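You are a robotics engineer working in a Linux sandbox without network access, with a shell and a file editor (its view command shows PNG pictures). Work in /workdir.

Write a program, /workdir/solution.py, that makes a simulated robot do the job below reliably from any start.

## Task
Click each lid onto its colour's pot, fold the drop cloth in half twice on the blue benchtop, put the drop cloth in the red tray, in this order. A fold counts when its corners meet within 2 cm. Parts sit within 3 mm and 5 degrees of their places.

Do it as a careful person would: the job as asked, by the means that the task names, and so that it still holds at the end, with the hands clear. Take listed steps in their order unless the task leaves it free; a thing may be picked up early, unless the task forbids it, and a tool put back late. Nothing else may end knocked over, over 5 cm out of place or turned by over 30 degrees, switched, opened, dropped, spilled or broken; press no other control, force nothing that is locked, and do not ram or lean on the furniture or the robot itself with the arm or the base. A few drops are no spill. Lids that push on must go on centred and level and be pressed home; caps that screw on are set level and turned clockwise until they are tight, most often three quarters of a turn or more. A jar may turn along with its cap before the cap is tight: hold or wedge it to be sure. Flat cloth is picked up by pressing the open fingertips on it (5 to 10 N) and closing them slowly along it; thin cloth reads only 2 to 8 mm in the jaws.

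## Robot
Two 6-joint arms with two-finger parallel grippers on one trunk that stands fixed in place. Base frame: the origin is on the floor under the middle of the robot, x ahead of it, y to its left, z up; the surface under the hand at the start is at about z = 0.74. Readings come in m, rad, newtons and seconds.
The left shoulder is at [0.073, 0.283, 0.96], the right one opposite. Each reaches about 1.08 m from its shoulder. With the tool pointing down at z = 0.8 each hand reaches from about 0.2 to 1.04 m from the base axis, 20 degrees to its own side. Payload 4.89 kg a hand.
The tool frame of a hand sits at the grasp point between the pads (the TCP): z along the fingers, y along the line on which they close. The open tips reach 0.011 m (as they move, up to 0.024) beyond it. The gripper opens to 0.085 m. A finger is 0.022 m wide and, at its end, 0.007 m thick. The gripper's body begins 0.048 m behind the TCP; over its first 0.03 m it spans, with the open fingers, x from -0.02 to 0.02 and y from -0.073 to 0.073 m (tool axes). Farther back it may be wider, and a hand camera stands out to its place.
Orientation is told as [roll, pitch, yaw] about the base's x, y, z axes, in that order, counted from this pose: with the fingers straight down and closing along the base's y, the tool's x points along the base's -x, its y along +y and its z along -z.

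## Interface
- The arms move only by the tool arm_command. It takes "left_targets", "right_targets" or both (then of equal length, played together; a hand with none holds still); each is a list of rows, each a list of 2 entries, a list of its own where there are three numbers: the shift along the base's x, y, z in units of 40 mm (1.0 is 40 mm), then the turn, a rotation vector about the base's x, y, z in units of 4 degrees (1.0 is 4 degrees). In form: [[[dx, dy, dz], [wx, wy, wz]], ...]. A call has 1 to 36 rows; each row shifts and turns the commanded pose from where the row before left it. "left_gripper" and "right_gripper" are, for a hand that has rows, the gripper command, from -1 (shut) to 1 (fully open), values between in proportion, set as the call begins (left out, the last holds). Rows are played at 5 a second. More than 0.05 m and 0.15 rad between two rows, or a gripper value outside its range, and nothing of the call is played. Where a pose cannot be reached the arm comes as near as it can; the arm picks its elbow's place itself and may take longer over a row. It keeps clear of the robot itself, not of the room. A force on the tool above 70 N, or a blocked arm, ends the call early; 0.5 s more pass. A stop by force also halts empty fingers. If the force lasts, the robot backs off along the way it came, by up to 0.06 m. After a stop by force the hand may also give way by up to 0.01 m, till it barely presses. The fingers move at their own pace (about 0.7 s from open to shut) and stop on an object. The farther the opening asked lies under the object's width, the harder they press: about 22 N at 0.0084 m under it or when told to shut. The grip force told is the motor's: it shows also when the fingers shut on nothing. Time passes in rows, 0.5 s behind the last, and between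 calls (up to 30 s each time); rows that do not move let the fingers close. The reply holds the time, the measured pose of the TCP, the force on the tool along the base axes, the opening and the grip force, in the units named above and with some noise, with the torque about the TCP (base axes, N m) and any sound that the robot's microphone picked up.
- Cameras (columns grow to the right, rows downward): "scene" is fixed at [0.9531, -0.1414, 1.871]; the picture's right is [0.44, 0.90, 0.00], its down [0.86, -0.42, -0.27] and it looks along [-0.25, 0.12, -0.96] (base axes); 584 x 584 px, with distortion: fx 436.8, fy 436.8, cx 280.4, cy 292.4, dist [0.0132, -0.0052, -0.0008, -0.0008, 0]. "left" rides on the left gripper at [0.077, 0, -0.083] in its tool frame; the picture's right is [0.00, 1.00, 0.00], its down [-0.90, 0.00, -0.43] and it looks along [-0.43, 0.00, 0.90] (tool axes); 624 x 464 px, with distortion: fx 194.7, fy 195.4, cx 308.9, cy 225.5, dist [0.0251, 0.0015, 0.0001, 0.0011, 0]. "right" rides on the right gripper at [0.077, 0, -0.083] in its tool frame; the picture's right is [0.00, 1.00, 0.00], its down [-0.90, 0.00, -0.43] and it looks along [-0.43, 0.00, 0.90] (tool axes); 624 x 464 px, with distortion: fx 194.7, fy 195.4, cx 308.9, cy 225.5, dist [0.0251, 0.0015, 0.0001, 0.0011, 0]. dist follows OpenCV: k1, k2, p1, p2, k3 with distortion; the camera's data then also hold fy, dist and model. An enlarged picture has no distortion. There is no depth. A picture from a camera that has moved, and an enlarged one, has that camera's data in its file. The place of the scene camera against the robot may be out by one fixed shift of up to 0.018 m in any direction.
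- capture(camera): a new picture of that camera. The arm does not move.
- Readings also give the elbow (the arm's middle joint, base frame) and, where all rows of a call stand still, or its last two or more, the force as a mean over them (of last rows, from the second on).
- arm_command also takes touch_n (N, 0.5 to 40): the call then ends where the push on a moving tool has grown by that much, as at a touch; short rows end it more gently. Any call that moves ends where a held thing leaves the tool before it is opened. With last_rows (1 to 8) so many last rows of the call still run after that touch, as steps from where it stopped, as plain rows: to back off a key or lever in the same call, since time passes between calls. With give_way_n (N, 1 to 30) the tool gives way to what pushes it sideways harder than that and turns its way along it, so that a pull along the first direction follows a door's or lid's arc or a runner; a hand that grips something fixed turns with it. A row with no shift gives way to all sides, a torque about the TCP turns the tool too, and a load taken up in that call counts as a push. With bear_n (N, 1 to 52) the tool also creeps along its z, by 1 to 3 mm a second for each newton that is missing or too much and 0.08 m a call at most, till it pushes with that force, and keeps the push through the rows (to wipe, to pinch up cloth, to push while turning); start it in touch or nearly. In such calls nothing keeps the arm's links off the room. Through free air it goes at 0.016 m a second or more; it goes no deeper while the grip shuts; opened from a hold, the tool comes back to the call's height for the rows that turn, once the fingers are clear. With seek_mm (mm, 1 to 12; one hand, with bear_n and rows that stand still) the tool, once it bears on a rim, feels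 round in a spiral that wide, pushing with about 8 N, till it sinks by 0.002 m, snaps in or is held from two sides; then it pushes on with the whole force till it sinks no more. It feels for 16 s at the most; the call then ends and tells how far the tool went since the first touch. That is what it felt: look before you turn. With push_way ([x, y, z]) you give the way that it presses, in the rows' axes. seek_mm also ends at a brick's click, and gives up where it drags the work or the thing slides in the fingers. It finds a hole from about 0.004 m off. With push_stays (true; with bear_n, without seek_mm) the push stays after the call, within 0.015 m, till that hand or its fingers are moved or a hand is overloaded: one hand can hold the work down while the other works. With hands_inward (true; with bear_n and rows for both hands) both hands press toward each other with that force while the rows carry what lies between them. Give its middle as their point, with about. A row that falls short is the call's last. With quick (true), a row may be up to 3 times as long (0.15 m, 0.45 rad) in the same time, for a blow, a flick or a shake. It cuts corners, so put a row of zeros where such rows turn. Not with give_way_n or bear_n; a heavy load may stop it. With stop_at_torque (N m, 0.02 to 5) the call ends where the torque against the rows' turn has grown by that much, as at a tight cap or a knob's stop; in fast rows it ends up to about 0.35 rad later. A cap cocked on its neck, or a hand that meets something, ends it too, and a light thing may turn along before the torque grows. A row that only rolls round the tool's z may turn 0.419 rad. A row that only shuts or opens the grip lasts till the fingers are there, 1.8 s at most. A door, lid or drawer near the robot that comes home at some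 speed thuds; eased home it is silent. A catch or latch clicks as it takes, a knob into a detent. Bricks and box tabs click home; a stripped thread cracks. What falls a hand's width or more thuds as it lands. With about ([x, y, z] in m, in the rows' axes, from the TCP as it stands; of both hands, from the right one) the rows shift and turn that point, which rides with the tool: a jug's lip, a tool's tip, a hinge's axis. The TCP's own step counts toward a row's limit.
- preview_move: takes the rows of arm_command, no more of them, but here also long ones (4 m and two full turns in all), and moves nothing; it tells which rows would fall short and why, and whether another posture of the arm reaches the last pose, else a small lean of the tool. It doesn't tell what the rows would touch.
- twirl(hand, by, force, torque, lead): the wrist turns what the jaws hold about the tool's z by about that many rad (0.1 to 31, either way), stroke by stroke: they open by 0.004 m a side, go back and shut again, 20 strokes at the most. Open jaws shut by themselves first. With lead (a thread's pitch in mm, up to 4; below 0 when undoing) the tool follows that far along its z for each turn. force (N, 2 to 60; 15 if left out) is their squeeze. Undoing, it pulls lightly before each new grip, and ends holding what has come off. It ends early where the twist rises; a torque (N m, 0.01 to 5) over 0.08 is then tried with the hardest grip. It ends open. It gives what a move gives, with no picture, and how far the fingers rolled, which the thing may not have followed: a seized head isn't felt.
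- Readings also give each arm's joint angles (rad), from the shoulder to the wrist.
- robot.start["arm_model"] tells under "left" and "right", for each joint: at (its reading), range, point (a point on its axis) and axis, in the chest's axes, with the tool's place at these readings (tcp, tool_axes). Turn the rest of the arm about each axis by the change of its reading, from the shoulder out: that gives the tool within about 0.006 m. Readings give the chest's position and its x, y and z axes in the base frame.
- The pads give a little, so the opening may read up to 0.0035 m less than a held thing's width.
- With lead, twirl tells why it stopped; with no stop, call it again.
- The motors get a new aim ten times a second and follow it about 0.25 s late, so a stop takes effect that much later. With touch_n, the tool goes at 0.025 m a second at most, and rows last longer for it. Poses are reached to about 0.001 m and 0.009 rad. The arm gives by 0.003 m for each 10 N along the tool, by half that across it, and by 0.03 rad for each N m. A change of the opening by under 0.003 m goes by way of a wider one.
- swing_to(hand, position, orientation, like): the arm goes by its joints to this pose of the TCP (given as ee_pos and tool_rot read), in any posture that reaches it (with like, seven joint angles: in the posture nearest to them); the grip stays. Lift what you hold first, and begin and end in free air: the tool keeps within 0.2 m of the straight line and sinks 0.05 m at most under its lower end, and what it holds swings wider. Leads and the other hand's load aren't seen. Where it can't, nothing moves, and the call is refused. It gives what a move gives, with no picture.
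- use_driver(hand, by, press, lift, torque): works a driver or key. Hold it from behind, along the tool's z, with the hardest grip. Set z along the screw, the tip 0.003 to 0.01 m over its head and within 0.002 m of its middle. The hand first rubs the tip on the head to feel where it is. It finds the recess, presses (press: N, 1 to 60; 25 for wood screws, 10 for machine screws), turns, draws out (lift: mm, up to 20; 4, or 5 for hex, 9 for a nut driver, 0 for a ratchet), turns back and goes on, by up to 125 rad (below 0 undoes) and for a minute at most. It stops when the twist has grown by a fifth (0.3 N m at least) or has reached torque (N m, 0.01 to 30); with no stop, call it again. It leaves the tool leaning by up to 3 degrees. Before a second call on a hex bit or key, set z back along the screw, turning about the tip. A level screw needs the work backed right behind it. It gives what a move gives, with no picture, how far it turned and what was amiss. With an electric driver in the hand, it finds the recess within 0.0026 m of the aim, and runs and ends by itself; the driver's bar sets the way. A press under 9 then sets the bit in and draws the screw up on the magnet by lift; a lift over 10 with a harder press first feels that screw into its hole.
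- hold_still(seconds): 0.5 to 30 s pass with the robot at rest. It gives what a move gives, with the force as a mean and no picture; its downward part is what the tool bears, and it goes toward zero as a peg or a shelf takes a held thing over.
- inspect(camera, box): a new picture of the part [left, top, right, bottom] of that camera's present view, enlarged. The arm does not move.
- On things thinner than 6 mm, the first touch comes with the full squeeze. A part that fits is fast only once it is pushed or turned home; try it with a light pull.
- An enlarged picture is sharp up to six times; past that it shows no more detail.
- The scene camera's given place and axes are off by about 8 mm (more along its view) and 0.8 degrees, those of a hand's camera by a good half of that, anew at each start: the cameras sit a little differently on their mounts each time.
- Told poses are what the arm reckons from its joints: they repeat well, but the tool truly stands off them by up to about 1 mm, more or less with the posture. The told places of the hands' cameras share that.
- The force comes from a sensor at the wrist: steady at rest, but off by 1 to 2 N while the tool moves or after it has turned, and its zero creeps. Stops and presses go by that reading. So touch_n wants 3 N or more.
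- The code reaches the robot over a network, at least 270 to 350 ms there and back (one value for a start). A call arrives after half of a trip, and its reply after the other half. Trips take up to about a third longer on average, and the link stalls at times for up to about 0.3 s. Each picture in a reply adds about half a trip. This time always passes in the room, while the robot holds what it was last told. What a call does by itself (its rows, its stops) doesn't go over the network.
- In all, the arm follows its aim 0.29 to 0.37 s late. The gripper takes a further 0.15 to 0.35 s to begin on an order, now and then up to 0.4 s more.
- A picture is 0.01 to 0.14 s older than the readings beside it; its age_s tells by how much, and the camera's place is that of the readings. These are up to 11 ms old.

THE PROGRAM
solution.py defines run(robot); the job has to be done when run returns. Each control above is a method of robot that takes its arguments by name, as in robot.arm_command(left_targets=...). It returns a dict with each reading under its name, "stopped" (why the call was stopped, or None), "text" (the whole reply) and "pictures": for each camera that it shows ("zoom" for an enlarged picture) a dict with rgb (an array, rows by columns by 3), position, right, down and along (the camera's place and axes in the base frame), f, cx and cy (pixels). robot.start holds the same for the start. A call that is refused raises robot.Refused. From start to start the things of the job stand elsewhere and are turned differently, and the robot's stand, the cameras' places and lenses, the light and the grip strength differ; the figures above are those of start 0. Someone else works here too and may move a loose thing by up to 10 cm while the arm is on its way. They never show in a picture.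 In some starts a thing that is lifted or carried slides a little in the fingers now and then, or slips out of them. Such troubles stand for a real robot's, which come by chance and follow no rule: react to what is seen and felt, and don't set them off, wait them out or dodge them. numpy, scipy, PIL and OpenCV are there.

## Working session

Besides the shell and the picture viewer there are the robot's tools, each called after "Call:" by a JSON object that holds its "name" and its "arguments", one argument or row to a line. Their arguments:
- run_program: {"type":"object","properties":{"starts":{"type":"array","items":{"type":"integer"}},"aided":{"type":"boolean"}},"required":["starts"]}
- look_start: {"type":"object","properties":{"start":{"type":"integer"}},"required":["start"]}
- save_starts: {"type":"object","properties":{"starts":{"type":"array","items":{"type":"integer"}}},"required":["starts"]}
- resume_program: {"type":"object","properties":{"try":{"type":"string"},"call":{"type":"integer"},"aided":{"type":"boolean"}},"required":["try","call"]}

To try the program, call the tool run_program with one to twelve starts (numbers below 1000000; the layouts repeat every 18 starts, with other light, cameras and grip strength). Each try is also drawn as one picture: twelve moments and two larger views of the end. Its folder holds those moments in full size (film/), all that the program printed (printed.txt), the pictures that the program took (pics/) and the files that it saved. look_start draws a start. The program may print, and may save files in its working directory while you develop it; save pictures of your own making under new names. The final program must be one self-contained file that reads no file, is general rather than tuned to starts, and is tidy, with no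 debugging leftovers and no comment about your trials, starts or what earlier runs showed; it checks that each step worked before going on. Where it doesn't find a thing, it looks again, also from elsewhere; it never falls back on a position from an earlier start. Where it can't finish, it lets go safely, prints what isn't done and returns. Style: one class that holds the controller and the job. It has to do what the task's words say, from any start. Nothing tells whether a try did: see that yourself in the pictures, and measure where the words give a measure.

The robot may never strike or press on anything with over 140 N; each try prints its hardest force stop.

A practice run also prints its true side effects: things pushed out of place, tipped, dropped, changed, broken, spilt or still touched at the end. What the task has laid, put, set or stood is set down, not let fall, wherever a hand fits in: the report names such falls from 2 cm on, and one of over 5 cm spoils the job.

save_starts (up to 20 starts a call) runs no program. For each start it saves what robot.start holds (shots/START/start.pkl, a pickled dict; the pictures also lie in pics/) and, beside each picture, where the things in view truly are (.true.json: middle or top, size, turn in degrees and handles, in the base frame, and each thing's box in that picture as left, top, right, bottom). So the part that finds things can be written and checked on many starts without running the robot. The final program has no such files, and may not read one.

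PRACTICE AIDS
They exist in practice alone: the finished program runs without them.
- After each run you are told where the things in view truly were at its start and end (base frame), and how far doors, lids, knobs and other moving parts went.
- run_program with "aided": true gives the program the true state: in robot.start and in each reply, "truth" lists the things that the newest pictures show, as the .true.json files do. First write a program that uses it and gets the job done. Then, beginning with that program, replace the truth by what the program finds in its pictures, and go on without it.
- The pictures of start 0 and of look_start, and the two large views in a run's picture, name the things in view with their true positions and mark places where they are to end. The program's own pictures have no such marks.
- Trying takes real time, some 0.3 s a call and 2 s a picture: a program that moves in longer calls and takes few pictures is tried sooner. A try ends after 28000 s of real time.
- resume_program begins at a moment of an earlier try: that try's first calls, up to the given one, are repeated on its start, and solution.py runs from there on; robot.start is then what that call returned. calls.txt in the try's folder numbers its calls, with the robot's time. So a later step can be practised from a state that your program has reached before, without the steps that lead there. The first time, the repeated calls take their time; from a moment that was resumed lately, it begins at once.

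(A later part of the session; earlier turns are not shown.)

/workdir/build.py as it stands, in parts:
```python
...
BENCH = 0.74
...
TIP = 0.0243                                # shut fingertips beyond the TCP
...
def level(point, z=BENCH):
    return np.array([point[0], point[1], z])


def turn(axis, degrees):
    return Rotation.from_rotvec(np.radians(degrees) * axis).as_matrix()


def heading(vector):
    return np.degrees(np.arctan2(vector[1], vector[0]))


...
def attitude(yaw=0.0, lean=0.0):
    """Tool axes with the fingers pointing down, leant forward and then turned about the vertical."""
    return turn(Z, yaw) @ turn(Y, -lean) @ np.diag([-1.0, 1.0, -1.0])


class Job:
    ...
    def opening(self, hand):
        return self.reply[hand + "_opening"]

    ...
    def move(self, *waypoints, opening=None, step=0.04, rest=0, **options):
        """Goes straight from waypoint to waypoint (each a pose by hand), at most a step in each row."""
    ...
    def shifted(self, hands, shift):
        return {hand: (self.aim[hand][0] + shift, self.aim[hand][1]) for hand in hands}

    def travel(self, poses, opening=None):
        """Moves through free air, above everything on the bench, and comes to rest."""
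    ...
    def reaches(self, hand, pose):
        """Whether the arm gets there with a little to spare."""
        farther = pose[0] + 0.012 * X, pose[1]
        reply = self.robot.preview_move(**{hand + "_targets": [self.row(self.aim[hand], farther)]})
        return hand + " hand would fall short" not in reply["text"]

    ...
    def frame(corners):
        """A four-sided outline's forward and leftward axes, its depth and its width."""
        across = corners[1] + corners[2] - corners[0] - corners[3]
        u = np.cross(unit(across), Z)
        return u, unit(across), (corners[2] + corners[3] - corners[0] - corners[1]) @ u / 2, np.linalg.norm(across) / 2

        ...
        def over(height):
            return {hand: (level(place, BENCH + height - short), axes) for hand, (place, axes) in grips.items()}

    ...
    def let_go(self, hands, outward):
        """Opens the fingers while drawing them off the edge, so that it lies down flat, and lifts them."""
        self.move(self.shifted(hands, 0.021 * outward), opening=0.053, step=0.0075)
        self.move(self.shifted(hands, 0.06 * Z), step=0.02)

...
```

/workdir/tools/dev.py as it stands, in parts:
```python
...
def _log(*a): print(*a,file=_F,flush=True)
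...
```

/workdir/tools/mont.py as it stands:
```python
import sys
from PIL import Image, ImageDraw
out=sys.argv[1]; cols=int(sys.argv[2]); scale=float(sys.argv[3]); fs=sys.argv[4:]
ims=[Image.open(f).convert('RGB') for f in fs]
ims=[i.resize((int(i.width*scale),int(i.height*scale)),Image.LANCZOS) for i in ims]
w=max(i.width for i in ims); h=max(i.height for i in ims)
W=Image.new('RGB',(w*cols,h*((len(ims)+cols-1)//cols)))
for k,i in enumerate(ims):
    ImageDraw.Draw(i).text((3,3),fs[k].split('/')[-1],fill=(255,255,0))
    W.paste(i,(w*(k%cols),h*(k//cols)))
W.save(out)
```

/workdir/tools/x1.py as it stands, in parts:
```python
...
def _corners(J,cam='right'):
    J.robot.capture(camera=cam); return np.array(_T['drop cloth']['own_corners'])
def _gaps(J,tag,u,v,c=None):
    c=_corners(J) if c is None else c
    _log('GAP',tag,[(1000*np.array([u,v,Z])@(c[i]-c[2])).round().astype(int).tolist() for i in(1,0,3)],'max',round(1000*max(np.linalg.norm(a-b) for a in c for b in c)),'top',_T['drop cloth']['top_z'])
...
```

View /tmp/m.png

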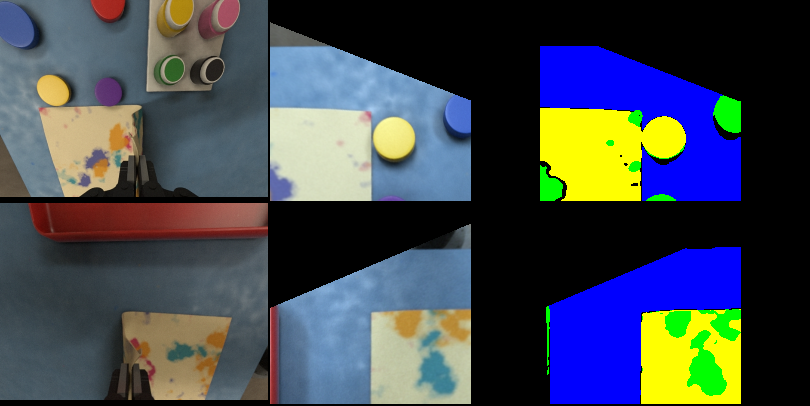

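```bash
cd /workdir && sed -n '1,/^def _spine/p' tools/x1.py | head -n -1 > tools/x0.py && sed -n '/^def _main/,$p' tools/x1.py >> tools/x0.py && cat > tools/x2.py <<'E'

def _reach(op): return np.interp(op,[0,0.021,0.042,0.051,0.064,0.085],[0.0242,0.0245,0.0225,0.021,0.0182,0.011])
def _down(J,hand,place,axes,opening,force,h=0.003):
    short=TIP-_reach(opening); over=lambda h:{hand:(level(place,BENCH+h-short),axes)}
    J.travel(over(0.045),opening); J.move(over(0.045),rest=2); drift=J.reply[hand+'_force'][2]
    J.move(over(h),step=0.01,rest=1); press={'bear_n':max(1,force+drift),'push_way':[0,0,-1]}
    J.move(J.shifted([hand],0),rest=1,**press); return press
def _tests(J,V):
    hand='right'; u,v,depth,width=J.frame(J.cloth); c=_corners(J); _gaps(J,'before',u,v,c); y0=c[2]@v
    for k,t in enumerate(V['tests']):
        G=t.get
        if y0-c[2]@v>0.012:
            P=level(c[2])+0.074*u+0.16*v; press=_down(J,hand,P,attitude(heading(u)+90),0.07,8,0.008)
            J.move(J.shifted([hand],(y0-c[2]@v+0.01)*v),step=0.008,rest=1,**press); J.move(J.shifted([hand],0.07*Z),step=0.015)
            c=_corners(J); _gaps(J,'slid to %.0f'%(1000*(c[2]@v-y0)),u,v,c)
        al=G('al',0.06); op=t['op']; inside=t['in']; upright=attitude(heading(u)+G('yaw',0)); e=(max if inside>op else min)(c@v)-c[2]@v
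        axes=turn(u,G('tilt',0))@attitude(heading(u)+G('yaw',0),G('lean',0)); place=level(c[2])+al*u+(e+inside-op/2)*v
        press=_down(J,hand,place,axes,op,t['f'],G('h',0.003))
        for g,d in G('stages',[]): J.move({hand:(J.aim[hand][0],turn(u,d)@axes)},opening=g,rest=1,**press)
        J.move(J.shifted([hand],0),opening=0.0005,rest=1,**press)
        J.move({hand:(J.aim[hand][0]+0.012*Z,axes)},opening=0.0,step=0.005,rest=1); P=level(J.aim[hand][0]); R=upright
        J.move({hand:(P+0.02*v+0.055*Z,R)},{hand:(P+0.07*v+0.085*Z,R)},step=0.014,rest=1); c=_corners(J); ok=c[:,2].min()>0.77
        rel=lambda c:[(1000*np.array([u,v,Z])@(c[i]-J.aim[hand][0])).round().astype(int).tolist() for i in(2,1,0,3)]
        _log('RES',t,'held' if ok else 'MISSED',J.opening(hand),rel(c))
        if ok:
            hang=width-inside
            J.move({hand:(P+0.09*v+(hang+0.07)*Z,R)},{hand:(P+hang*v+(hang+0.07)*Z,R)},step=0.02,rest=4); c=_corners(J); _log('RES   hanging',rel(c))
            J.move(*({hand:(P+f*v+h*Z,R)} for f,h in((hang,hang+0.02),(hang-0.06,hang-0.02),(0.02,0.04),(0.01,0.027))),step=0.014,rest=1)
        else: J.move({hand:(P+0.02*v+0.05*Z,R)},{hand:(P+0.025*Z,R)},step=0.014)
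        J.let_go([hand],-v*(0 if G('yaw') else 1)); c=_corners(J); _gaps(J,'laid',u,v,c)
E
python3 - <<'E'
import json
T1={'in':.055,'op':.042,'f':8,'h':.007}; T2=dict(T1,f=16); T3={'in':.036,'op':.04,'f':8,'yaw':90,'h':.007,'al':.07}
T4={'in':.045,'op':.055,'f':20,'tilt':6}; T5=dict(T4,f=32,tilt=4); T6=dict(T4,f=10,tilt=5,stages=[[.035,2.5],[.02,10]]); T7=dict(T4,f=12,tilt=4,lean=20,h=.006)
T8={'in':.018+.04,'op':.08,'al':.018,'yaw':45,'f':7,'h':.001}; T9={'in':.028,'op':.036,'tilt':8,'f':15}
json.dump([{'tests':t} for t in ([T1,T4,T5,T7,T8],[T2,T6,T7,T9,T3],[T5,T1,T6,T4,T8],[T7,T2,T4,T5,T3],[T6,T9,T1,T2,T8],[T4,T5,T7,T6,T9])],open('/workdir/tools/queue.json','w'))
E
./mk tools/dev.py tools/x0.py tools/x2.py
```

```text
855 solution.py
```

Call:
{"name": "run_program", "arguments": {
  "starts": [1,2,6,9,19,37],
  "aided": true
}}

```text
start 1: the program ran to its end; ended at 309 s after 155 calls; force stops 0; side effects: none; picture: runs/023_start1/film.png
truly, at the start (base frame, m): red pot lid middle [0.741, 0.264, 0.746], turned 4.0 degrees; orange pot lid middle [0.611, 0.209, 0.746], turned -29.0 degrees; yellow pot lid middle [0.692, 0.331, 0.746], turned -31.0 degrees; green pot lid middle [0.667, 0.42, 0.746], turned -95.0 degrees; blue pot lid middle [0.74, 0.511, 0.746], turned -67.0 degrees; purple pot lid middle [0.765, 0.349, 0.746], turned -170.0 degrees; pink pot lid middle [0.822, 0.455, 0.746], turned 171.0 degrees; black pot lid middle [0.596, 0.325, 0.746], turned -121.0 degrees; drop cloth middle [0.79, -0.09, 0.741], its own corners [[0.638, 0.107, 0.741], [0.643, -0.29, 0.741], [0.94, -0.283, 0.741], [0.935, 0.105, 0.741]], 100% lying open; blue benchtop top [0.935, -0.05, 0.74], turned 0.0 degrees; cloth tray top [0.901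, -0.447, 0.744], turned -88.0 degrees; paint pot set middle [0.865, 0.285, 0.758], turned -90.0 degrees; red tray middle [0.901, -0.447, 0.755], turned -88.0 degrees
truly, at the end (base frame, m): red pot lid middle [0.741, 0.264, 0.746], turned 4.0 degrees; orange pot lid middle [0.611, 0.209, 0.746], turned -29.0 degrees; yellow pot lid middle [0.692, 0.331, 0.746], turned -31.0 degrees; green pot lid middle [0.667, 0.42, 0.746], turned -95.0 degrees; blue pot lid middle [0.74, 0.511, 0.746], turned -67.0 degrees; purple pot lid middle [0.765, 0.349, 0.746], turned -170.0 degrees; pink pot lid middle [0.822, 0.455, 0.746], turned 171.0 degrees; black pot lid middle [0.596, 0.325, 0.746], turned -121.0 degrees; drop cloth middle [0.731, -0.146, 0.754], its own corners [[0.705, -0.24, 0.746], [0.698, -0.24, 0.743], [0.692, -0.24, 0.741], [0.699, -0.245, 0.763]], 21% lying open; blue benchtop top [0.935, -0.05, 0.74], turned 0.0 degrees; cloth tray top [0.901, -0.447, 0.744], turned -88.0 degrees; red tray middle [0.901, -0.447, 0.755], turned -88.0 degrees

start 2: the program ran to its end; ended at 310 s after 154 calls; force stops 0; side effects: none; picture: runs/023_start2/film.png
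truly, at the start (base frame, m): red pot lid middle [0.639, 0.242, 0.746], turned -157.0 degrees; orange pot lid middle [0.628, 0.095, 0.746], turned -38.0 degrees; yellow pot lid middle [0.73, 0.422, 0.746], turned 99.0 degrees; green pot lid middle [0.717, 0.207, 0.746], turned -4.0 degrees; blue pot lid middle [0.673, 0.307, 0.746], turned 178.0 degrees; purple pot lid middle [0.757, 0.108, 0.746], turned 43.0 degrees; pink pot lid middle [0.751, 0.289, 0.746], turned -94.0 degrees; black pot lid middle [0.608, 0.177, 0.746], turned 8.0 degrees; drop cloth middle [0.8, -0.178, 0.741], its own corners [[0.637, 0.01, 0.741], [0.665, -0.386, 0.741], [0.961, -0.362, 0.741], [0.934, 0.024, 0.741]], 100% lying open; blue benchtop top [0.935, -0.15, 0.74], turned 0.0 degrees; cloth tray top [0.89, -0.566, 0.744], turned -109.0 degrees; paint pot set middle [0.865, 0.185, 0.758], turned -90.0 degrees
truly, at the end (base frame, m): red pot lid middle [0.639, 0.242, 0.746], turned -157.0 degrees; orange pot lid middle [0.628, 0.095, 0.746], turned -38.0 degrees; yellow pot lid middle [0.73, 0.422, 0.746], turned 99.0 degrees; green pot lid middle [0.717, 0.207, 0.746], turned -4.0 degrees; blue pot lid middle [0.673, 0.307, 0.746], turned 178.0 degrees; purple pot lid middle [0.757, 0.108, 0.746], turned 43.0 degrees; pink pot lid middle [0.751, 0.289, 0.746], turned -94.0 degrees; black pot lid middle [0.608, 0.177, 0.746], turned 8.0 degrees; drop cloth middle [0.688, -0.218, 0.751], its own corners [[0.651, -0.294, 0.752], [0.71, -0.257, 0.756], [0.679, -0.331, 0.741], [0.653, -0.316, 0.744]], 22% lying open; blue benchtop top [0.935, -0.15, 0.74], turned 0.0 degrees; cloth tray top [0.89, -0.566, 0.744], turned -109.0 degrees; red tray middle [0.89, -0.566, 0.755],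 turned -109.0 degrees

start 6: the program ran to its end; ended at 295 s after 152 calls; force stops 0; side effects: none; picture: runs/023_start6/film.png
truly, at the start (base frame, m): red pot lid middle [0.958, 0.501, 0.746], turned -121.0 degrees; orange pot lid middle [0.794, 0.367, 0.746], turned 89.0 degrees; yellow pot lid middle [0.735, 0.36, 0.746], turned 92.0 degrees; green pot lid middle [0.788, 0.285, 0.746], turned -145.0 degrees; blue pot lid middle [0.789, 0.167, 0.746], turned 76.0 degrees; purple pot lid middle [0.708, 0.227, 0.746], turned -22.0 degrees; pink pot lid middle [0.785, 0.428, 0.746], turned -6.0 degrees; black pot lid middle [0.662, 0.347, 0.746], turned 48.0 degrees; drop cloth middle [0.903, -0.096, 0.741], its own corners [[0.735, 0.087, 0.741], [0.773, -0.308, 0.741], [1.069, -0.276, 0.741], [1.031, 0.11, 0.741]], 100% lying open; blue benchtop top [0.985, -0.05, 0.74], turned 0.0 degrees; cloth tray top [0.873, -0.472, 0.744], turned -88.0 degrees; paint pot set middle [0.915, 0.285, 0.758], turned -90.0 degrees
truly, at the end (base frame, m): red pot lid middle [0.958, 0.501, 0.746], turned -121.0 degrees; orange pot lid middle [0.794, 0.367, 0.746], turned 89.0 degrees; yellow pot lid middle [0.735, 0.36, 0.746], turned 92.0 degrees; green pot lid middle [0.788, 0.285, 0.746], turned -145.0 degrees; blue pot lid middle [0.789, 0.167, 0.746], turned 76.0 degrees; purple pot lid middle [0.708, 0.227, 0.746], turned -22.0 degrees; pink pot lid middle [0.785, 0.428, 0.746], turned -6.0 degrees; black pot lid middle [0.662, 0.347, 0.746], turned 48.0 degrees; drop cloth middle [0.753, -0.223, 0.745], its own corners [[0.709, -0.333, 0.741], [0.669, -0.299, 0.745], [0.668, -0.295, 0.741], [0.705, -0.331, 0.743]], 28% lying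 open; blue benchtop top [0.985, -0.05, 0.74], turned 0.0 degrees; cloth tray top [0.873, -0.472, 0.744], turned -88.0 degrees; red tray middle [0.873, -0.472, 0.755], turned -88.0 degrees

start 9: the program ran to its end; ended at 311 s after 153 calls; force stops 0; side effects: none; picture: runs/023_start9/film.png
truly, at the start (base frame, m): red pot lid middle [0.739, 0.282, 0.746], turned 44.0 degrees; orange pot lid middle [0.662, 0.086, 0.746], turned -109.0 degrees; yellow pot lid middle [0.607, 0.192, 0.746], turned 15.0 degrees; green pot lid middle [0.834, 0.391, 0.746], turned 146.0 degrees; blue pot lid middle [0.638, 0.279, 0.746], turned -44.0 degrees; purple pot lid middle [0.764, 0.169, 0.746], turned 1.0 degrees; pink pot lid middle [0.751, 0.443, 0.746], turned 40.0 degrees; black pot lid middle [0.751, 0.08, 0.746], turned -91.0 degrees; drop cloth middle [0.82, -0.191, 0.741], its own corners [[0.651, -0.009, 0.741], [0.692, -0.404, 0.741], [0.987, -0.37, 0.741], [0.947, 0.016, 0.741]], 100% lying open; blue benchtop top [0.935, -0.15, 0.74], turned 0.0 degrees; cloth tray top [0.876, -0.541, 0.744], turned -86.0 degrees; paint pot set middle [0.865, 0.185, 0.758], turned -90.0 degrees
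truly, at the end (base frame, m): red pot lid middle [0.739, 0.282, 0.746], turned 44.0 degrees; orange pot lid middle [0.662, 0.086, 0.746], turned -109.0 degrees; yellow pot lid middle [0.607, 0.192, 0.746], turned 15.0 degrees; green pot lid middle [0.834, 0.391, 0.746], turned 146.0 degrees; blue pot lid middle [0.638, 0.279, 0.746], turned -44.0 degrees; purple pot lid middle [0.764, 0.169, 0.746], turned 1.0 degrees; pink pot lid middle [0.751, 0.443, 0.746], turned 40.0 degrees; black pot lid middle [0.751, 0.08, 0.746], turned -91.0 degrees; drop cloth middle [0.729, -0.252, 0.746], its own corners [[0.741, -0.312, 0.742], [0.747, -0.293, 0.748], [0.671, -0.351, 0.741], [0.728, -0.321, 0.742]], 25% lying open; blue benchtop top [0.935, -0.15, 0.74], turned 0.0 degrees; cloth tray top [0.876, -0.541, 0.744], turned -86.0 degrees; red tray middle [0.876, -0.541, 0.755], turned -86.0 degrees

start 19: the program ran to its end; ended at 307 s after 153 calls; force stops 0; side effects: none; picture: runs/023_start19/film.png
truly, at the start (base frame, m): red pot lid middle [0.741, 0.264, 0.746], turned 4.0 degrees; orange pot lid middle [0.611, 0.209, 0.746], turned -29.0 degrees; yellow pot lid middle [0.692, 0.331, 0.746], turned -31.0 degrees; green pot lid middle [0.667, 0.42, 0.746], turned -95.0 degrees; blue pot lid middle [0.74, 0.511, 0.746], turned -67.0 degrees; purple pot lid middle [0.765, 0.349, 0.746], turned -170.0 degrees; pink pot lid middle [0.822, 0.455, 0.746], turned 171.0 degrees; black pot lid middle [0.596, 0.325, 0.746], turned -121.0 degrees; drop cloth middle [0.79, -0.09, 0.741], its own corners [[0.638, 0.107, 0.741], [0.643, -0.29, 0.741], [0.94, -0.283, 0.741], [0.935, 0.105, 0.741]], 100% lying open; blue benchtop top [0.935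, -0.05, 0.74], turned 0.0 degrees; cloth tray top [0.901, -0.447, 0.744], turned -88.0 degrees; paint pot set middle [0.865, 0.285, 0.758], turned -90.0 degrees
truly, at the end (base frame, m): red pot lid middle [0.741, 0.264, 0.746], turned 4.0 degrees; orange pot lid middle [0.611, 0.209, 0.746], turned -29.0 degrees; yellow pot lid middle [0.692, 0.331, 0.746], turned -31.0 degrees; green pot lid middle [0.667, 0.42, 0.746], turned -95.0 degrees; blue pot lid middle [0.74, 0.511, 0.746], turned -67.0 degrees; purple pot lid middle [0.765, 0.349, 0.746], turned -170.0 degrees; pink pot lid middle [0.822, 0.455, 0.746], turned 171.0 degrees; black pot lid middle [0.596, 0.325, 0.746], turned -121.0 degrees; drop cloth middle [0.712, -0.126, 0.746], its own corners [[0.633, -0.135, 0.749], [0.736, -0.193, 0.745], [0.681, -0.24, 0.741], [0.635, -0.134, 0.748]], 24% lying open; blue benchtop top [0.935, -0.05, 0.74], turned 0.0 degrees; cloth tray top [0.901, -0.447, 0.744], turned -88.0 degrees; red tray middle [0.901, -0.447, 0.755], turned -88.0 degrees

start 37: the program ran to its end; ended at 275 s after 142 calls; force stops 0; side effects: none; picture: runs/023_start37/film.png
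truly, at the start (base frame, m): red pot lid middle [0.741, 0.264, 0.746], turned 4.0 degrees; orange pot lid middle [0.611, 0.209, 0.746], turned -29.0 degrees; yellow pot lid middle [0.692, 0.331, 0.746], turned -31.0 degrees; green pot lid middle [0.667, 0.42, 0.746], turned -95.0 degrees; blue pot lid middle [0.74, 0.511, 0.746], turned -67.0 degrees; purple pot lid middle [0.765, 0.349, 0.746], turned -170.0 degrees; pink pot lid middle [0.822, 0.455, 0.746], turned 171.0 degrees; black pot lid middle [0.596, 0.325, 0.746], turned -121.0 degrees; drop cloth middle [0.79, -0.09, 0.741], its own corners [[0.638, 0.107, 0.741], [0.643, -0.29, 0.741], [0.94, -0.283, 0.741], [0.935, 0.105, 0.741]], 100% lying open; blue benchtop top [0.935, -0.05, 0.74], turned 0.0 degrees; cloth tray top [0.901, -0.447, 0.744], turned -88.0 degrees; paint pot set middle [0.865, 0.285, 0.758], turned -90.0 degrees
truly, at the end (base frame, m): red pot lid middle [0.741, 0.264, 0.746], turned 4.0 degrees; orange pot lid middle [0.611, 0.209, 0.746], turned -29.0 degrees; yellow pot lid middle [0.692, 0.331, 0.746], turned -31.0 degrees; green pot lid middle [0.667, 0.42, 0.746], turned -95.0 degrees; blue pot lid middle [0.74, 0.511, 0.746], turned -67.0 degrees; purple pot lid middle [0.765, 0.349, 0.746], turned -170.0 degrees; pink pot lid middle [0.822, 0.455, 0.746], turned 171.0 degrees; black pot lid middle [0.596, 0.325, 0.746], turned -121.0 degrees; drop cloth middle [0.698, -0.132, 0.751], its own corners [[0.638, -0.205, 0.755], [0.636, -0.243, 0.744], [0.634, -0.244, 0.741], [0.63, -0.1, 0.759]], 21% lying open; blue benchtop top [0.935, -0.05, 0.74], turned 0.0 degrees; cloth tray top [0.901, -0.447, 0.744], turned -88.0 degrees; red tray middle [0.901, -0.447, 0.755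], turned -88.0 degrees
```

```bash
cd /workdir && cat > tools/res.sh <<'E'
#!/bin/bash
for d in runs/$1_*; do echo == $d; grep -E "^(GAP|RES)|Error" $d/log.txt | sed -e "s/[' ]//g" -e 's/\],\[/ /g' -e 's/\[\[/ /' -e 's/\]\]/ /' -e 's/^GAP/   /' -e 's/^REShanging/   hang/' -e 's/^RES//' | cut -c1-200; done
E
chmod +x tools/res.sh; tools/res.sh 023
```

```text
== runs/023_start1
   before -5,2,1 3,-2,9 7,2,12 max16top0.759
{in:0.055,op:0.042,f:8,h:0.007}MISSED0.0099 -59,-105,-84 -63,-103,-84 -54,-109,-80 -48,-20,-18 
   laid -4,3,0 4,-3,4 8,-4,5 max15top0.766
{in:0.045,op:0.055,f:20,tilt:6}held0.0088 -49,-25,1 -55,-21,16 -54,-14,21 -40,-22,9 
   hang -50,-24,1 -55,-21,15 -54,-14,20 -40,-22,9 
   laid -1,1,1 2,5,3 6,6,5 max10top0.765
   slidto9 -2,0,1 1,5,3 5,5,5 max9top0.762
{in:0.045,op:0.055,f:32,tilt:4}held0.0083 -47,-26,4 -51,-25,16 -55,-12,22 -44,-21,34 
   hang -47,-26,3 -51,-25,16 -55,-12,22 -46,-17,37 
   laid -4,-1,1 -5,10,5 -3,9,6 max12top0.765
   slidto8 -4,0,1 -4,10,6 -2,9,6 max12top0.759
{in:0.045,op:0.055,f:12,tilt:4,lean:20,h:0.006}held0.0039 -46,-17,14 -36,-19,32 -23,6,43 -19,26,41 
   hang -31,-24,0 -10,-28,24 -29,10,38 -10,30,25 
   laid 1,-7,-2 12,-11,5 10,-10,12 max19top0.772
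{in:0.057999999999999996,op:0.08,al:0.018,yaw:45,f:7,h:0.001}held0.006 -7,-6,0 -7,-7,4 -1,-3,2 -6,-8,25 
   hang -7,-6,0 -7,-7,4 -1,-3,1 -6,-7,25 
   laid 6,0,2 13,0,5 7,-5,22 max24top0.783
== runs/023_start19
   before -5,3,1 5,-5,11 7,1,12 max16top0.763
{in:0.055,op:0.042,f:16,h:0.007}MISSED0.0032 -59,-104,-84 -63,-101,-83 -53,-19,-25 -40,-33,0 
   laid -5,4,1 2,25,4 12,6,6 max25top0.78
{in:0.045,op:0.055,f:10,tilt:5,stages: 0.035,2.5 0.02,10 }held0.0045[[-55,-27,3 -57,-27,2 -54,-19,7 -51,-19,7]]
   hang -53,-29,0 -55,-29,1 -54,-19,7 -51,-18,6 
   laid -3,0,1 4,3,3 4,3,6 max9top0.774
   slidto10 -2,0,1 5,3,3 5,3,6 max9top0.774
{in:0.045,op:0.055,f:12,tilt:4,lean:20,h:0.006}held0.0048 -38,-25,5 -39,-35,6 -40,-23,29 -38,-25,24 
   hang -37,-26,5 -36,-36,7 -37,-26,28 -35,-27,23 
   laid -3,-5,1 -3,9,4 0,6,6 max14top0.775
   slidto9 -3,-5,2 -3,9,3 1,5,3 max14top0.772
{in:0.028,op:0.036,tilt:8,f:15}MISSED0.0 -60,-75,-84 -63,-80,-82 -63,-66,-81 -59,-70,-81 
   laid -3,-5,2 -3,9,3 1,5,3 max14top0.772
{in:0.036,op:0.04,f:8,yaw:90,h:0.007,al:0.07}MISSED0.0013 -50,-88,-84 8,5,-55 -105,21,-75 -103,19,-75 
   laid 55,47,4 -48,105,8 -46,106,7 max118top0.767
== runs/023_start2
   before -5,2,1 -7,-1,5 -3,2,10 max11top0.759
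{in:0.045,op:0.055,f:32,tilt:4}held0.0072 -41,-28,-1 -48,-30,8 -51,-30,26 -58,20,38 
   hang -42,-29,-2 -49,-31,6 -51,-31,24 -58,22,35 
   laid -1,2,3 -11,9,13 -12,12,15 max23top0.767
   slidto7 -6,1,0 -10,8,2 -11,11,8 max17top0.757
{in:0.055,op:0.042,f:8,h:0.007}MISSED0.002 -59,-109,-84 -64,-108,-84 -71,-102,-80 -53,-44,-9 
   laid -5,1,1 -15,6,2 -1,-1,3 max16top0.768
{in:0.045,op:0.055,f:10,tilt:5,stages: 0.035,2.5 0.02,10 }MISSED0.0036[[-66,-92,-84 -62,-23,5 -78,-13,7 -56,-28,15]]
   laid -3,-1,2 -14,1,3 7,-17,0 max27top0.762
{in:0.045,op:0.055,f:20,tilt:6}MISSED0.0036 -61,-91,-84 5,-24,-66 -50,-34,-2 -33,-35,3 
   laid 65,37,1 18,-2,1 13,-16,1 max75top0.768
   slidto12 64,38,1 17,-2,1 15,-17,2 max74top0.768
{in:0.057999999999999996,op:0.08,al:0.018,yaw:45,f:7,h:0.001}held0.0036 -6,-8,2 47,15,-28 4,4,16 -7,-9,31 
   hang -6,-8,1 44,20,-35 4,5,16 -7,-9,31 
   laid 29,75,15 -29,36,11 -26,14,3 max83top0.781
== runs/023_start37
   before -3,2,2 3,-2,8 6,2,12 max14top0.758
{in:0.045,op:0.055,f:10,tilt:5,stages: 0.035,2.5 0.02,10 }MISSED0.0023[[-64,-89,-84 -59,-8,10 -55,11,16 -51,11,21]]
   laid -1,1,2 5,-4,6 8,-1,9 max12top0.758
{in:0.028,op:0.036,tilt:8,f:15}MISSED0.0032 -65,-88,-84 -54,-22,10 -51,8,19 -49,9,24 
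   laid 0,0,2 8,-5,6 10,-4,10 max15top0.758
   slidto8 -1,0,2 7,-5,6 9,-3,10 max14top0.758
{in:0.055,op:0.042,f:8,h:0.007}MISSED0.0035 -60,-101,-84 -62,-101,-82 -51,-5,-31 -50,-19,-23 
   laid -3,0,2 6,38,3 7,12,3 max39top0.781
{in:0.055,op:0.042,f:16,h:0.007}MISSED0.0023 -59,-141,-84 -62,-141,-83 -58,-101,-76 -55,-13,-79 
   laid -2,0,1 2,39,9 9,132,5 max133top0.785
{in:0.057999999999999996,op:0.08,al:0.018,yaw:45,f:7,h:0.001}MISSED0.0041 -12,-15,5 -14,-13,23 5,5,15 -17,61,-57 
   laid 2,1,3 4,39,14 -4,144,18 max145top0.796
== runs/023_start6
   before -6,4,0 17,-14,7 16,-7,10 max29top0.762
{in:0.045,op:0.055,f:20,tilt:6}MISSED0.0033 -62,-92,-81 -65,-9,10 -44,-7,30 -45,7,33 
   laid -5,0,1 16,-18,1 15,-13,7 max28top0.759
   slidto16 -4,0,1 17,-20,0 16,-16,7 max29top0.756
{in:0.045,op:0.055,f:32,tilt:4}MISSED0.0048 -74,-80,-77 -49,-3,23 -12,-9,24 -21,23,35 
   laid 13,-11,3 39,-28,5 29,-27,12 max49top0.771
{in:0.045,op:0.055,f:12,tilt:4,lean:20,h:0.006}MISSED0.0107 -66,-81,-84 -59,-86,-83 -23,0,-1 -22,0,21 
   laid 5,-5,1 38,-27,0 34,-24,4 max47top0.77
   slidto10 5,-6,1 40,-30,0 35,-24,5 max50top0.768
{in:0.045,op:0.055,f:10,tilt:5,stages: 0.035,2.5 0.02,10 }MISSED0.0041[[-58,-76,-83 -51,-10,4 -21,-1,3 -23,-2,3]]
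   laid 2,-5,5 38,-35,0 34,-30,3 max52top0.764
{in:0.028,op:0.036,tilt:8,f:15}MISSED0.0041 -60,-61,-84 -59,-65,-80 -15,0,-2 -24,-2,-1 
   laid 1,-4,4 40,-39,0 36,-37,2 max56top0.767
== runs/023_start9
   before -5,2,1 -3,-2,9 2,1,11 max12top0.76
{in:0.045,op:0.055,f:12,tilt:4,lean:20,h:0.006}held0.0068 -42,-25,9 -45,-28,17 -46,-16,39 -42,5,53 
   hang -42,-24,8 -45,-27,17 -45,-16,39 -41,5,53 
   laid -4,-3,2 2,-7,3 2,-4,6 max8top0.757
   slidto9 -5,-3,2 1,-7,3 2,-4,6 max8top0.757
{in:0.055,op:0.042,f:16,h:0.007}held0.0048 -54,-23,-1 -51,-28,1 -45,-29,4 -49,-32,7 
   hang -53,-24,-3 -49,-29,0 -43,-31,5 -47,-33,7 
   laid -2,-2,1 -2,-1,3 -4,2,4 max6top0.763
{in:0.045,op:0.055,f:20,tilt:6}MISSED0.0109 -62,-105,-84 -60,-106,-83 -53,-43,6 -55,-40,7 
   laid 0,-1,2 -1,-6,3 -5,-3,4 max7top0.758
   slidto8 0,-1,2 -1,-6,3 -5,-3,4 max7top0.758
{in:0.045,op:0.055,f:32,tilt:4}MISSED0.0088 -57,-96,-80 -28,-35,-2 -38,-44,5 -54,-30,6 
   laid 19,2,2 0,-11,14 -4,-8,16 max29top0.762
{in:0.036,op:0.04,f:8,yaw:90,h:0.007,al:0.07}MISSED0.0077 -60,-80,-84 12,1,-60 6,-12,-60 -5,-16,-55 
   laid 75,59,7 69,40,1 56,31,1 max96top0.767
```

```bash
cd /workdir && python3 tools/mont.py /tmp/m.png 3 0.6 $(ls runs/023_start1/pics/*right.png | tail -4) $(ls runs/023_start1/film/*.png | tail -2); ls runs/023_start1/film/ | tr '\n' ' '; sed -n '/=> lower_edge/,/=> fold_again/p' runs/023_start6/log.txt | cut -c1-150
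```

```text
00_0s.png 01_12s.png 02_39s.png 03_51s.png 04_74s.png 05_100s.png 06_128s.png 07_153s.png 08_185s.png 09_220s.png 10_274s.png 11_309s.png => lower_edge [[0.695, 0.1148, 0.74], [0.696, -0.2806, 0.74]] 
51 97.5  l n14 [0.7283, 0.0769, 0.7923] F[-0.6, 2.7, 1.6] op 0.0022 r n14 [0.7289, -0.2419, 0.7928] F[2.4, -5.3, 1.5] op 0.0022 
52 99.2  l n3 [0.7071, 0.0771, 0.7928] F[-0.6, 2.7, 1.2] op 0.0533 r n3 [0.7078, -0.2421, 0.7927] F[2.5, -5.4, 1.6] op 0.0529 
53 100.9  l n4 [0.7067, 0.0773, 0.853] F[-0.8, 2.7, 0.9] op 0.0533 r n4 [0.7076, -0.2422, 0.8527] F[2.1, -5.7, 0.8] op 0.0529 
54 105.5  l n18 [0.4204, 0.5506, 1.0249] F[0.2, 0.0, -0.3] op 0.0533 
56 110.6  r n16 [0.7405, -0.082, 1.0138] F[-0.2, -0.8, -0.5] op 0.0000 
57 inspect right CLOTH [[700, 112, 5], [696, -277, 4], [698, -281, 1], [697, 115, 1]] top 0.754
=> find_cloth [[0.6966, -0.2798], [0.6944, 0.1172], [0.845, 0.12], [0.8472, -0.279]] 
=> fold_once None call 57 00:39:35
59 115.1  r n10 [0.7556, 0.1046, 0.8018] F[-0.8, -0.7, 0.2] op 0.0492 
60 116.7  r n3 [0.7557, 0.1044, 0.802] F[-0.5, -0.6, 0.2] op 0.0492 
61 118.8  r n5 [0.7553, 0.1044, 0.7639] F[-0.3, -0.6, 0.3] op 0.0492 
62 120.2 {'bear_n': 8.2} r n2 [0.7556, 0.1051, 0.7624] F[-0.3, 0.2, 8.9] op 0.0496 
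63 122.1 {'bear_n': 8.2} r n2 [0.7566, 0.1039, 0.7658] F[0.0, -0.5, 8.8] op 0.0048 
64 123.9  r n4 [0.7557, 0.1036, 0.7726] F[0.2, -0.5, -0.4] op 0.0048 
=> pinch True 
65 126.8  r n10 [0.7563, 0.0323, 0.8495] F[-0.5, 0.0, 0.1] op 0.0048 
66 capture right CLOTH [[701, 50, 107], [695, -262, 4], [698, -266, 1], [708, 55, 101]] top 0.847
=> bare_share 1.0 
68 130.7  r n10 [0.7559, -0.1034, 0.9114] F[-0.1, 0.7, 0.1] op 0.0048 
69 capture right CLOTH [[697, -91, 168], [695, -262, 4], [698, -266, 1], [704, -81, 160]] top 0.908
70 134.3  r n11 [0.7673, -0.2304, 0.7882] F[0.0, 0.9, 0.9] op 0.0044 
71 136.1  r n1 [0.7674, -0.2305, 0.7882] F[0.0, 1.1, 0.8] op 0.0355 
72 138.9  r n9 [0.7674, -0.2707, 0.8479] F[0.1, 0.6, -0.1] op 0.0355 
74 142.5  r n8 [0.7513, -0.1647, 1.0136] F[0.2, 0.0, -0.2] op 0.0000 
75 inspect right CLOTH [[715, -279, 8], [692, -262, 1], [698, -266, 1], [714, -272, 11]] top 0.762
=> find_cloth [[0.6953, -0.2805], [0.692, -0.0736], [0.8502, -0.0642], [0.8601, -0.2637]] 
=> fold_again None call 75 00:41:17
```

View /tmp/m.png

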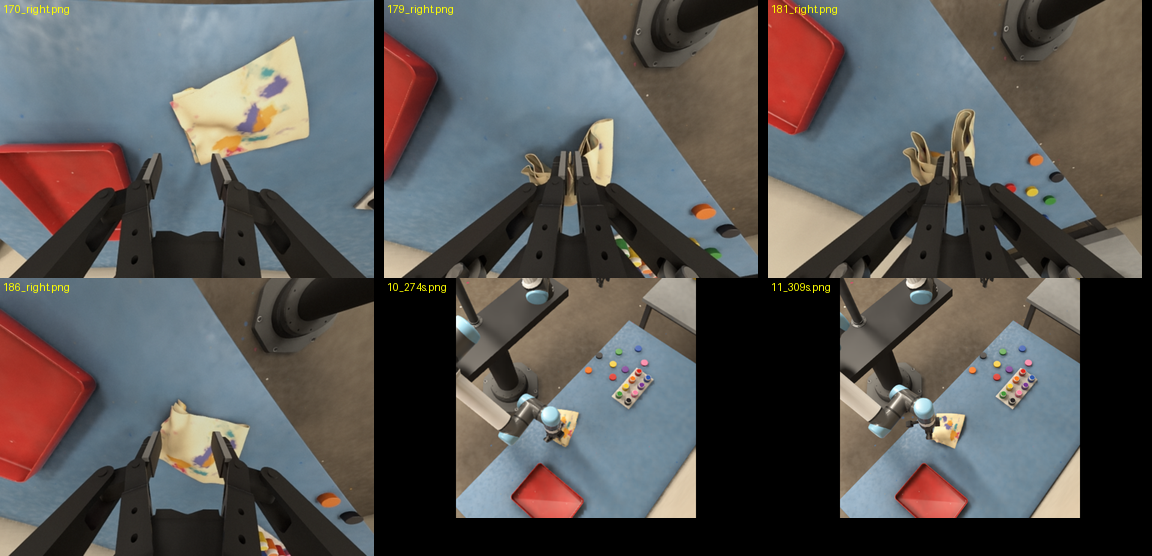

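```bash
cd /workdir && python3 - <<'E'
s=open('tools/x2.py').read()
s=s.replace("for g,d in G('stages',[]): J.move({hand:(J.aim[hand][0],turn(u,d)@axes)},opening=g,rest=1,**press)",
"for g,d,sh in G('st',[]): J.move({hand:(level(place+sh*v,J.aim[hand][0][2]),turn(u,d)@axes)},opening=g,rest=1,step=0.005,**press)")
s+='''    xb=_T['blue benchtop']['top'][0]-0.35
    for over in V.get('over',[]):
        P=level(c[2])+0.06*u+0.09*v; press=_down(J,hand,P,attitude(heading(u)),0.075,8,0.008)
        J.move(J.shifted([hand],(xb-over-c[2][0])*X),step=0.008,rest=1,**press); J.move(J.shifted([hand],0.07*Z),step=0.015)
        c=_corners(J); _log('RES over',over,(1000*(c-[xb,0,.74])).round().astype(int).tolist())
        for lean in (70,90,105):
            for yaw in(90,-90): _log('RES reach',lean,yaw,J.reaches(hand,(np.array([xb-0.06,P[1],0.72]),turn(Y,-lean)@attitude(yaw))))
'''
open('tools/x2.py','w').write(s)
import json
P1={'in':.05,'op':.058,'tilt':4.3,'f':10,'st':[[.043,1.2,.0075],[.028,3.5,.015]]}; P2=dict(P1,f=15); P3=dict(P1,st=[[.028,3.5,.015]])
P4={'in':.04,'op':.048,'tilt':6,'f':10,'st':[[None,0,.018]]}; P5={'in':.04,'op':.048,'tilt':5,'f':10,'st':[[.034,2,.007],[.02,5,.014]]}
json.dump([{'tests':t,'over':[o]} for t,o in (([P1,P3,P5,P2],.02),([P2,P5,P4,P1],.025),([P3,P1,P2,P4],.03),([P4,P2,P1,P3],.035),([P5,P1,P3,P4],.015),([P1,P5,P2,P3],.025))],open('/workdir/tools/queue.json','w'))
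E
./mk tools/dev.py tools/x0.py tools/x2.py
```

```text
862 solution.py
```

Call:
{"name": "run_program", "arguments": {
  "starts": [1,2,6,9,19,37],
  "aided": true
}}

```text
start 1: the program ran to its end; ended at 289 s after 154 calls; force stops 0; side effects: drop cloth is still touched; picture: runs/024_start1/film.png
truly, at the start (base frame, m): red pot lid middle [0.741, 0.264, 0.746], turned 4.0 degrees; orange pot lid middle [0.611, 0.209, 0.746], turned -29.0 degrees; yellow pot lid middle [0.692, 0.331, 0.746], turned -31.0 degrees; green pot lid middle [0.667, 0.42, 0.746], turned -95.0 degrees; blue pot lid middle [0.74, 0.511, 0.746], turned -67.0 degrees; purple pot lid middle [0.765, 0.349, 0.746], turned -170.0 degrees; pink pot lid middle [0.822, 0.455, 0.746], turned 171.0 degrees; black pot lid middle [0.596, 0.325, 0.746], turned -121.0 degrees; drop cloth middle [0.79, -0.09, 0.741], its own corners [[0.638, 0.107, 0.741], [0.643, -0.29, 0.741], [0.94, -0.283, 0.741], [0.935, 0.105, 0.741]], 100% lying open; blue benchtop top [0.935, -0.05, 0.74], turned 0.0 degrees; cloth tray top [0.901, -0.447, 0.744], turned -88.0 degrees; paint pot set middle [0.865, 0.285, 0.758], turned -90.0 degrees; red tray middle [0.901, -0.447, 0.755], turned -88.0 degrees
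truly, at the end (base frame, m): red pot lid middle [0.741, 0.264, 0.746], turned 4.0 degrees; orange pot lid middle [0.611, 0.209, 0.746], turned -29.0 degrees; yellow pot lid middle [0.692, 0.331, 0.746], turned -31.0 degrees; green pot lid middle [0.667, 0.42, 0.746], turned -95.0 degrees; blue pot lid middle [0.74, 0.511, 0.746], turned -67.0 degrees; purple pot lid middle [0.765, 0.349, 0.746], turned -170.0 degrees; pink pot lid middle [0.822, 0.455, 0.746], turned 171.0 degrees; black pot lid middle [0.596, 0.325, 0.746], turned -121.0 degrees; drop cloth middle [0.619, -0.174, 0.743], its own corners [[0.568, -0.276, 0.749], [0.562, -0.285, 0.738], [0.566, -0.284, 0.738], [0.569, -0.265, 0.761]], 26% lying open; blue benchtop top [0.935, -0.05, 0.74], turned 0.0 degrees; cloth tray top [0.901, -0.447, 0.744], turned -88.0 degrees; red tray middle [0.901, -0.447, 0.755], turned -88.0 degrees

start 2: the program ran to its end; ended at 266 s after 141 calls; force stops 0; side effects: none; picture: runs/024_start2/film.png
truly, at the start (base frame, m): red pot lid middle [0.639, 0.242, 0.746], turned -157.0 degrees; orange pot lid middle [0.628, 0.095, 0.746], turned -38.0 degrees; yellow pot lid middle [0.73, 0.422, 0.746], turned 99.0 degrees; green pot lid middle [0.717, 0.207, 0.746], turned -4.0 degrees; blue pot lid middle [0.673, 0.307, 0.746], turned 178.0 degrees; purple pot lid middle [0.757, 0.108, 0.746], turned 43.0 degrees; pink pot lid middle [0.751, 0.289, 0.746], turned -94.0 degrees; black pot lid middle [0.608, 0.177, 0.746], turned 8.0 degrees; drop cloth middle [0.8, -0.178, 0.741], its own corners [[0.637, 0.01, 0.741], [0.665, -0.386, 0.741], [0.961, -0.362, 0.741], [0.934, 0.024, 0.741]], 100% lying open; blue benchtop top [0.935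, -0.15, 0.74], turned 0.0 degrees; cloth tray top [0.89, -0.566, 0.744], turned -109.0 degrees; paint pot set middle [0.865, 0.185, 0.758], turned -90.0 degrees
truly, at the end (base frame, m): red pot lid middle [0.639, 0.242, 0.746], turned -157.0 degrees; orange pot lid middle [0.628, 0.095, 0.746], turned -38.0 degrees; yellow pot lid middle [0.73, 0.422, 0.746], turned 99.0 degrees; green pot lid middle [0.717, 0.207, 0.746], turned -4.0 degrees; blue pot lid middle [0.673, 0.307, 0.746], turned 178.0 degrees; purple pot lid middle [0.757, 0.108, 0.746], turned 43.0 degrees; pink pot lid middle [0.751, 0.289, 0.746], turned -94.0 degrees; black pot lid middle [0.608, 0.177, 0.746], turned 8.0 degrees; drop cloth middle [0.629, -0.264, 0.744], its own corners [[0.56, -0.388, 0.738], [0.56, -0.325, 0.74], [0.567, -0.327, 0.741], [0.561, -0.386, 0.742]], 29% lying open; blue benchtop top [0.935, -0.15, 0.74], turned 0.0 degrees; cloth tray top [0.89, -0.566, 0.744], turned -109.0 degrees; red tray middle [0.89, -0.566, 0.755], turned -109.0 degrees

start 6: the program ran to its end; ended at 319 s after 163 calls; force stops 0; side effects: none; picture: runs/024_start6/film.png
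truly, at the start (base frame, m): red pot lid middle [0.958, 0.501, 0.746], turned -121.0 degrees; orange pot lid middle [0.794, 0.367, 0.746], turned 89.0 degrees; yellow pot lid middle [0.735, 0.36, 0.746], turned 92.0 degrees; green pot lid middle [0.788, 0.285, 0.746], turned -145.0 degrees; blue pot lid middle [0.789, 0.167, 0.746], turned 76.0 degrees; purple pot lid middle [0.708, 0.227, 0.746], turned -22.0 degrees; pink pot lid middle [0.785, 0.428, 0.746], turned -6.0 degrees; black pot lid middle [0.662, 0.347, 0.746], turned 48.0 degrees; drop cloth middle [0.903, -0.096, 0.741], its own corners [[0.735, 0.087, 0.741], [0.773, -0.308, 0.741], [1.069, -0.276, 0.741], [1.031, 0.11, 0.741]], 100% lying open; blue benchtop top [0.985, -0.05, 0.74], turned 0.0 degrees; cloth tray top [0.873, -0.472, 0.744], turned -88.0 degrees; paint pot set middle [0.915, 0.285, 0.758], turned -90.0 degrees
truly, at the end (base frame, m): red pot lid middle [0.958, 0.501, 0.746], turned -121.0 degrees; orange pot lid middle [0.794, 0.367, 0.746], turned 89.0 degrees; yellow pot lid middle [0.735, 0.36, 0.746], turned 92.0 degrees; green pot lid middle [0.788, 0.285, 0.746], turned -145.0 degrees; blue pot lid middle [0.71, 0.177, 0.746], turned 73.0 degrees; purple pot lid middle [0.708, 0.227, 0.746], turned -22.0 degrees; pink pot lid middle [0.785, 0.428, 0.746], turned -6.0 degrees; black pot lid middle [0.662, 0.347, 0.746], turned 48.0 degrees; drop cloth middle [0.663, -0.157, 0.741], its own corners [[0.596, -0.248, 0.727], [0.61, -0.262, 0.724], [0.613, -0.263, 0.725], [0.594, -0.242, 0.729]], 25% lying open; blue benchtop top [0.985, -0.05, 0.74], turned 0.0 degrees; cloth tray top [0.873, -0.472, 0.744], turned -88.0 degrees; red tray middle [0.873, -0.472, 0.755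], turned -88.0 degrees

start 9: the program ran to its end; ended at 260 s after 143 calls; force stops 0; side effects: none; picture: runs/024_start9/film.png
truly, at the start (base frame, m): red pot lid middle [0.739, 0.282, 0.746], turned 44.0 degrees; orange pot lid middle [0.662, 0.086, 0.746], turned -109.0 degrees; yellow pot lid middle [0.607, 0.192, 0.746], turned 15.0 degrees; green pot lid middle [0.834, 0.391, 0.746], turned 146.0 degrees; blue pot lid middle [0.638, 0.279, 0.746], turned -44.0 degrees; purple pot lid middle [0.764, 0.169, 0.746], turned 1.0 degrees; pink pot lid middle [0.751, 0.443, 0.746], turned 40.0 degrees; black pot lid middle [0.751, 0.08, 0.746], turned -91.0 degrees; drop cloth middle [0.82, -0.191, 0.741], its own corners [[0.651, -0.009, 0.741], [0.692, -0.404, 0.741], [0.987, -0.37, 0.741], [0.947, 0.016, 0.741]], 100% lying open; blue benchtop top [0.935, -0.15, 0.74], turned 0.0 degrees; cloth tray top [0.876, -0.541, 0.744], turned -86.0 degrees; paint pot set middle [0.865, 0.185, 0.758], turned -90.0 degrees
truly, at the end (base frame, m): red pot lid middle [0.739, 0.282, 0.746], turned 44.0 degrees; orange pot lid middle [0.662, 0.086, 0.746], turned -109.0 degrees; yellow pot lid middle [0.607, 0.192, 0.746], turned 15.0 degrees; green pot lid middle [0.834, 0.391, 0.746], turned 146.0 degrees; blue pot lid middle [0.638, 0.279, 0.746], turned -44.0 degrees; purple pot lid middle [0.764, 0.169, 0.746], turned 1.0 degrees; pink pot lid middle [0.751, 0.443, 0.746], turned 40.0 degrees; black pot lid middle [0.751, 0.08, 0.746], turned -91.0 degrees; drop cloth middle [0.634, -0.275, 0.745], its own corners [[0.585, -0.374, 0.741], [0.566, -0.357, 0.74], [0.562, -0.352, 0.739], [0.57, -0.376, 0.74]], 26% lying open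; blue benchtop top [0.935, -0.15, 0.74], turned 0.0 degrees; cloth tray top [0.876, -0.541, 0.744], turned -86.0 degrees; red tray middle [0.876, -0.541, 0.755], turned -86.0 degrees

start 19: the program ran to its end; ended at 277 s after 146 calls; force stops 0; side effects: none; picture: runs/024_start19/film.png
truly, at the start (base frame, m): red pot lid middle [0.741, 0.264, 0.746], turned 4.0 degrees; orange pot lid middle [0.611, 0.209, 0.746], turned -29.0 degrees; yellow pot lid middle [0.692, 0.331, 0.746], turned -31.0 degrees; green pot lid middle [0.667, 0.42, 0.746], turned -95.0 degrees; blue pot lid middle [0.74, 0.511, 0.746], turned -67.0 degrees; purple pot lid middle [0.765, 0.349, 0.746], turned -170.0 degrees; pink pot lid middle [0.822, 0.455, 0.746], turned 171.0 degrees; black pot lid middle [0.596, 0.325, 0.746], turned -121.0 degrees; drop cloth middle [0.79, -0.09, 0.741], its own corners [[0.638, 0.107, 0.741], [0.643, -0.29, 0.741], [0.94, -0.283, 0.741], [0.935, 0.105, 0.741]], 100% lying open; blue benchtop top [0.935, -0.05, 0.74], turned 0.0 degrees; cloth tray top [0.901, -0.447, 0.744], turned -88.0 degrees; paint pot set middle [0.865, 0.285, 0.758], turned -90.0 degrees
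truly, at the end (base frame, m): red pot lid middle [0.741, 0.264, 0.746], turned 4.0 degrees; orange pot lid middle [0.611, 0.209, 0.746], turned -29.0 degrees; yellow pot lid middle [0.692, 0.331, 0.746], turned -31.0 degrees; green pot lid middle [0.667, 0.42, 0.746], turned -95.0 degrees; blue pot lid middle [0.74, 0.511, 0.746], turned -67.0 degrees; purple pot lid middle [0.765, 0.349, 0.746], turned -170.0 degrees; pink pot lid middle [0.822, 0.455, 0.746], turned 171.0 degrees; black pot lid middle [0.596, 0.325, 0.746], turned -121.0 degrees; drop cloth middle [0.625, -0.16, 0.745], its own corners [[0.566, -0.251, 0.749], [0.568, -0.247, 0.741], [0.567, -0.274, 0.739], [0.564, -0.246, 0.763]], 26% lying open; blue benchtop top [0.935, -0.05, 0.74], turned 0.0 degrees; cloth tray top [0.901, -0.447, 0.744], turned -88.0 degrees; red tray middle [0.901, -0.447, 0.755], turned -88.0 degrees

start 37: the program ran to its end; ended at 323 s after 163 calls; force stops 0; side effects: drop cloth is still touched; picture: runs/024_start37/film.png
truly, at the start (base frame, m): red pot lid middle [0.741, 0.264, 0.746], turned 4.0 degrees; orange pot lid middle [0.611, 0.209, 0.746], turned -29.0 degrees; yellow pot lid middle [0.692, 0.331, 0.746], turned -31.0 degrees; green pot lid middle [0.667, 0.42, 0.746], turned -95.0 degrees; blue pot lid middle [0.74, 0.511, 0.746], turned -67.0 degrees; purple pot lid middle [0.765, 0.349, 0.746], turned -170.0 degrees; pink pot lid middle [0.822, 0.455, 0.746], turned 171.0 degrees; black pot lid middle [0.596, 0.325, 0.746], turned -121.0 degrees; drop cloth middle [0.79, -0.09, 0.741], its own corners [[0.638, 0.107, 0.741], [0.643, -0.29, 0.741], [0.94, -0.283, 0.741], [0.935, 0.105, 0.741]], 100% lying open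; blue benchtop top [0.935, -0.05, 0.74], turned 0.0 degrees; cloth tray top [0.901, -0.447, 0.744], turned -88.0 degrees; paint pot set middle [0.865, 0.285, 0.758], turned -90.0 degrees
truly, at the end (base frame, m): red pot lid middle [0.741, 0.264, 0.746], turned 4.0 degrees; orange pot lid middle [0.611, 0.209, 0.746], turned -29.0 degrees; yellow pot lid middle [0.692, 0.331, 0.746], turned -31.0 degrees; green pot lid middle [0.667, 0.42, 0.746], turned -95.0 degrees; blue pot lid middle [0.74, 0.511, 0.746], turned -67.0 degrees; purple pot lid middle [0.765, 0.349, 0.746], turned -170.0 degrees; pink pot lid middle [0.822, 0.455, 0.746], turned 171.0 degrees; black pot lid middle [0.596, 0.325, 0.746], turned -121.0 degrees; drop cloth middle [0.595, -0.162, 0.733], its own corners [[0.555, -0.268, 0.722], [0.567, -0.275, 0.711], [0.568, -0.274, 0.713], [0.602, -0.168, 0.757]], 20% lying open; blue benchtop top [0.935, -0.05, 0.74], turned 0.0 degrees; cloth tray top [0.901, -0.447, 0.744], turned -88.0 degrees; red tray middle [0.901, -0.447, 0.755], turned -88.0 degrees
```

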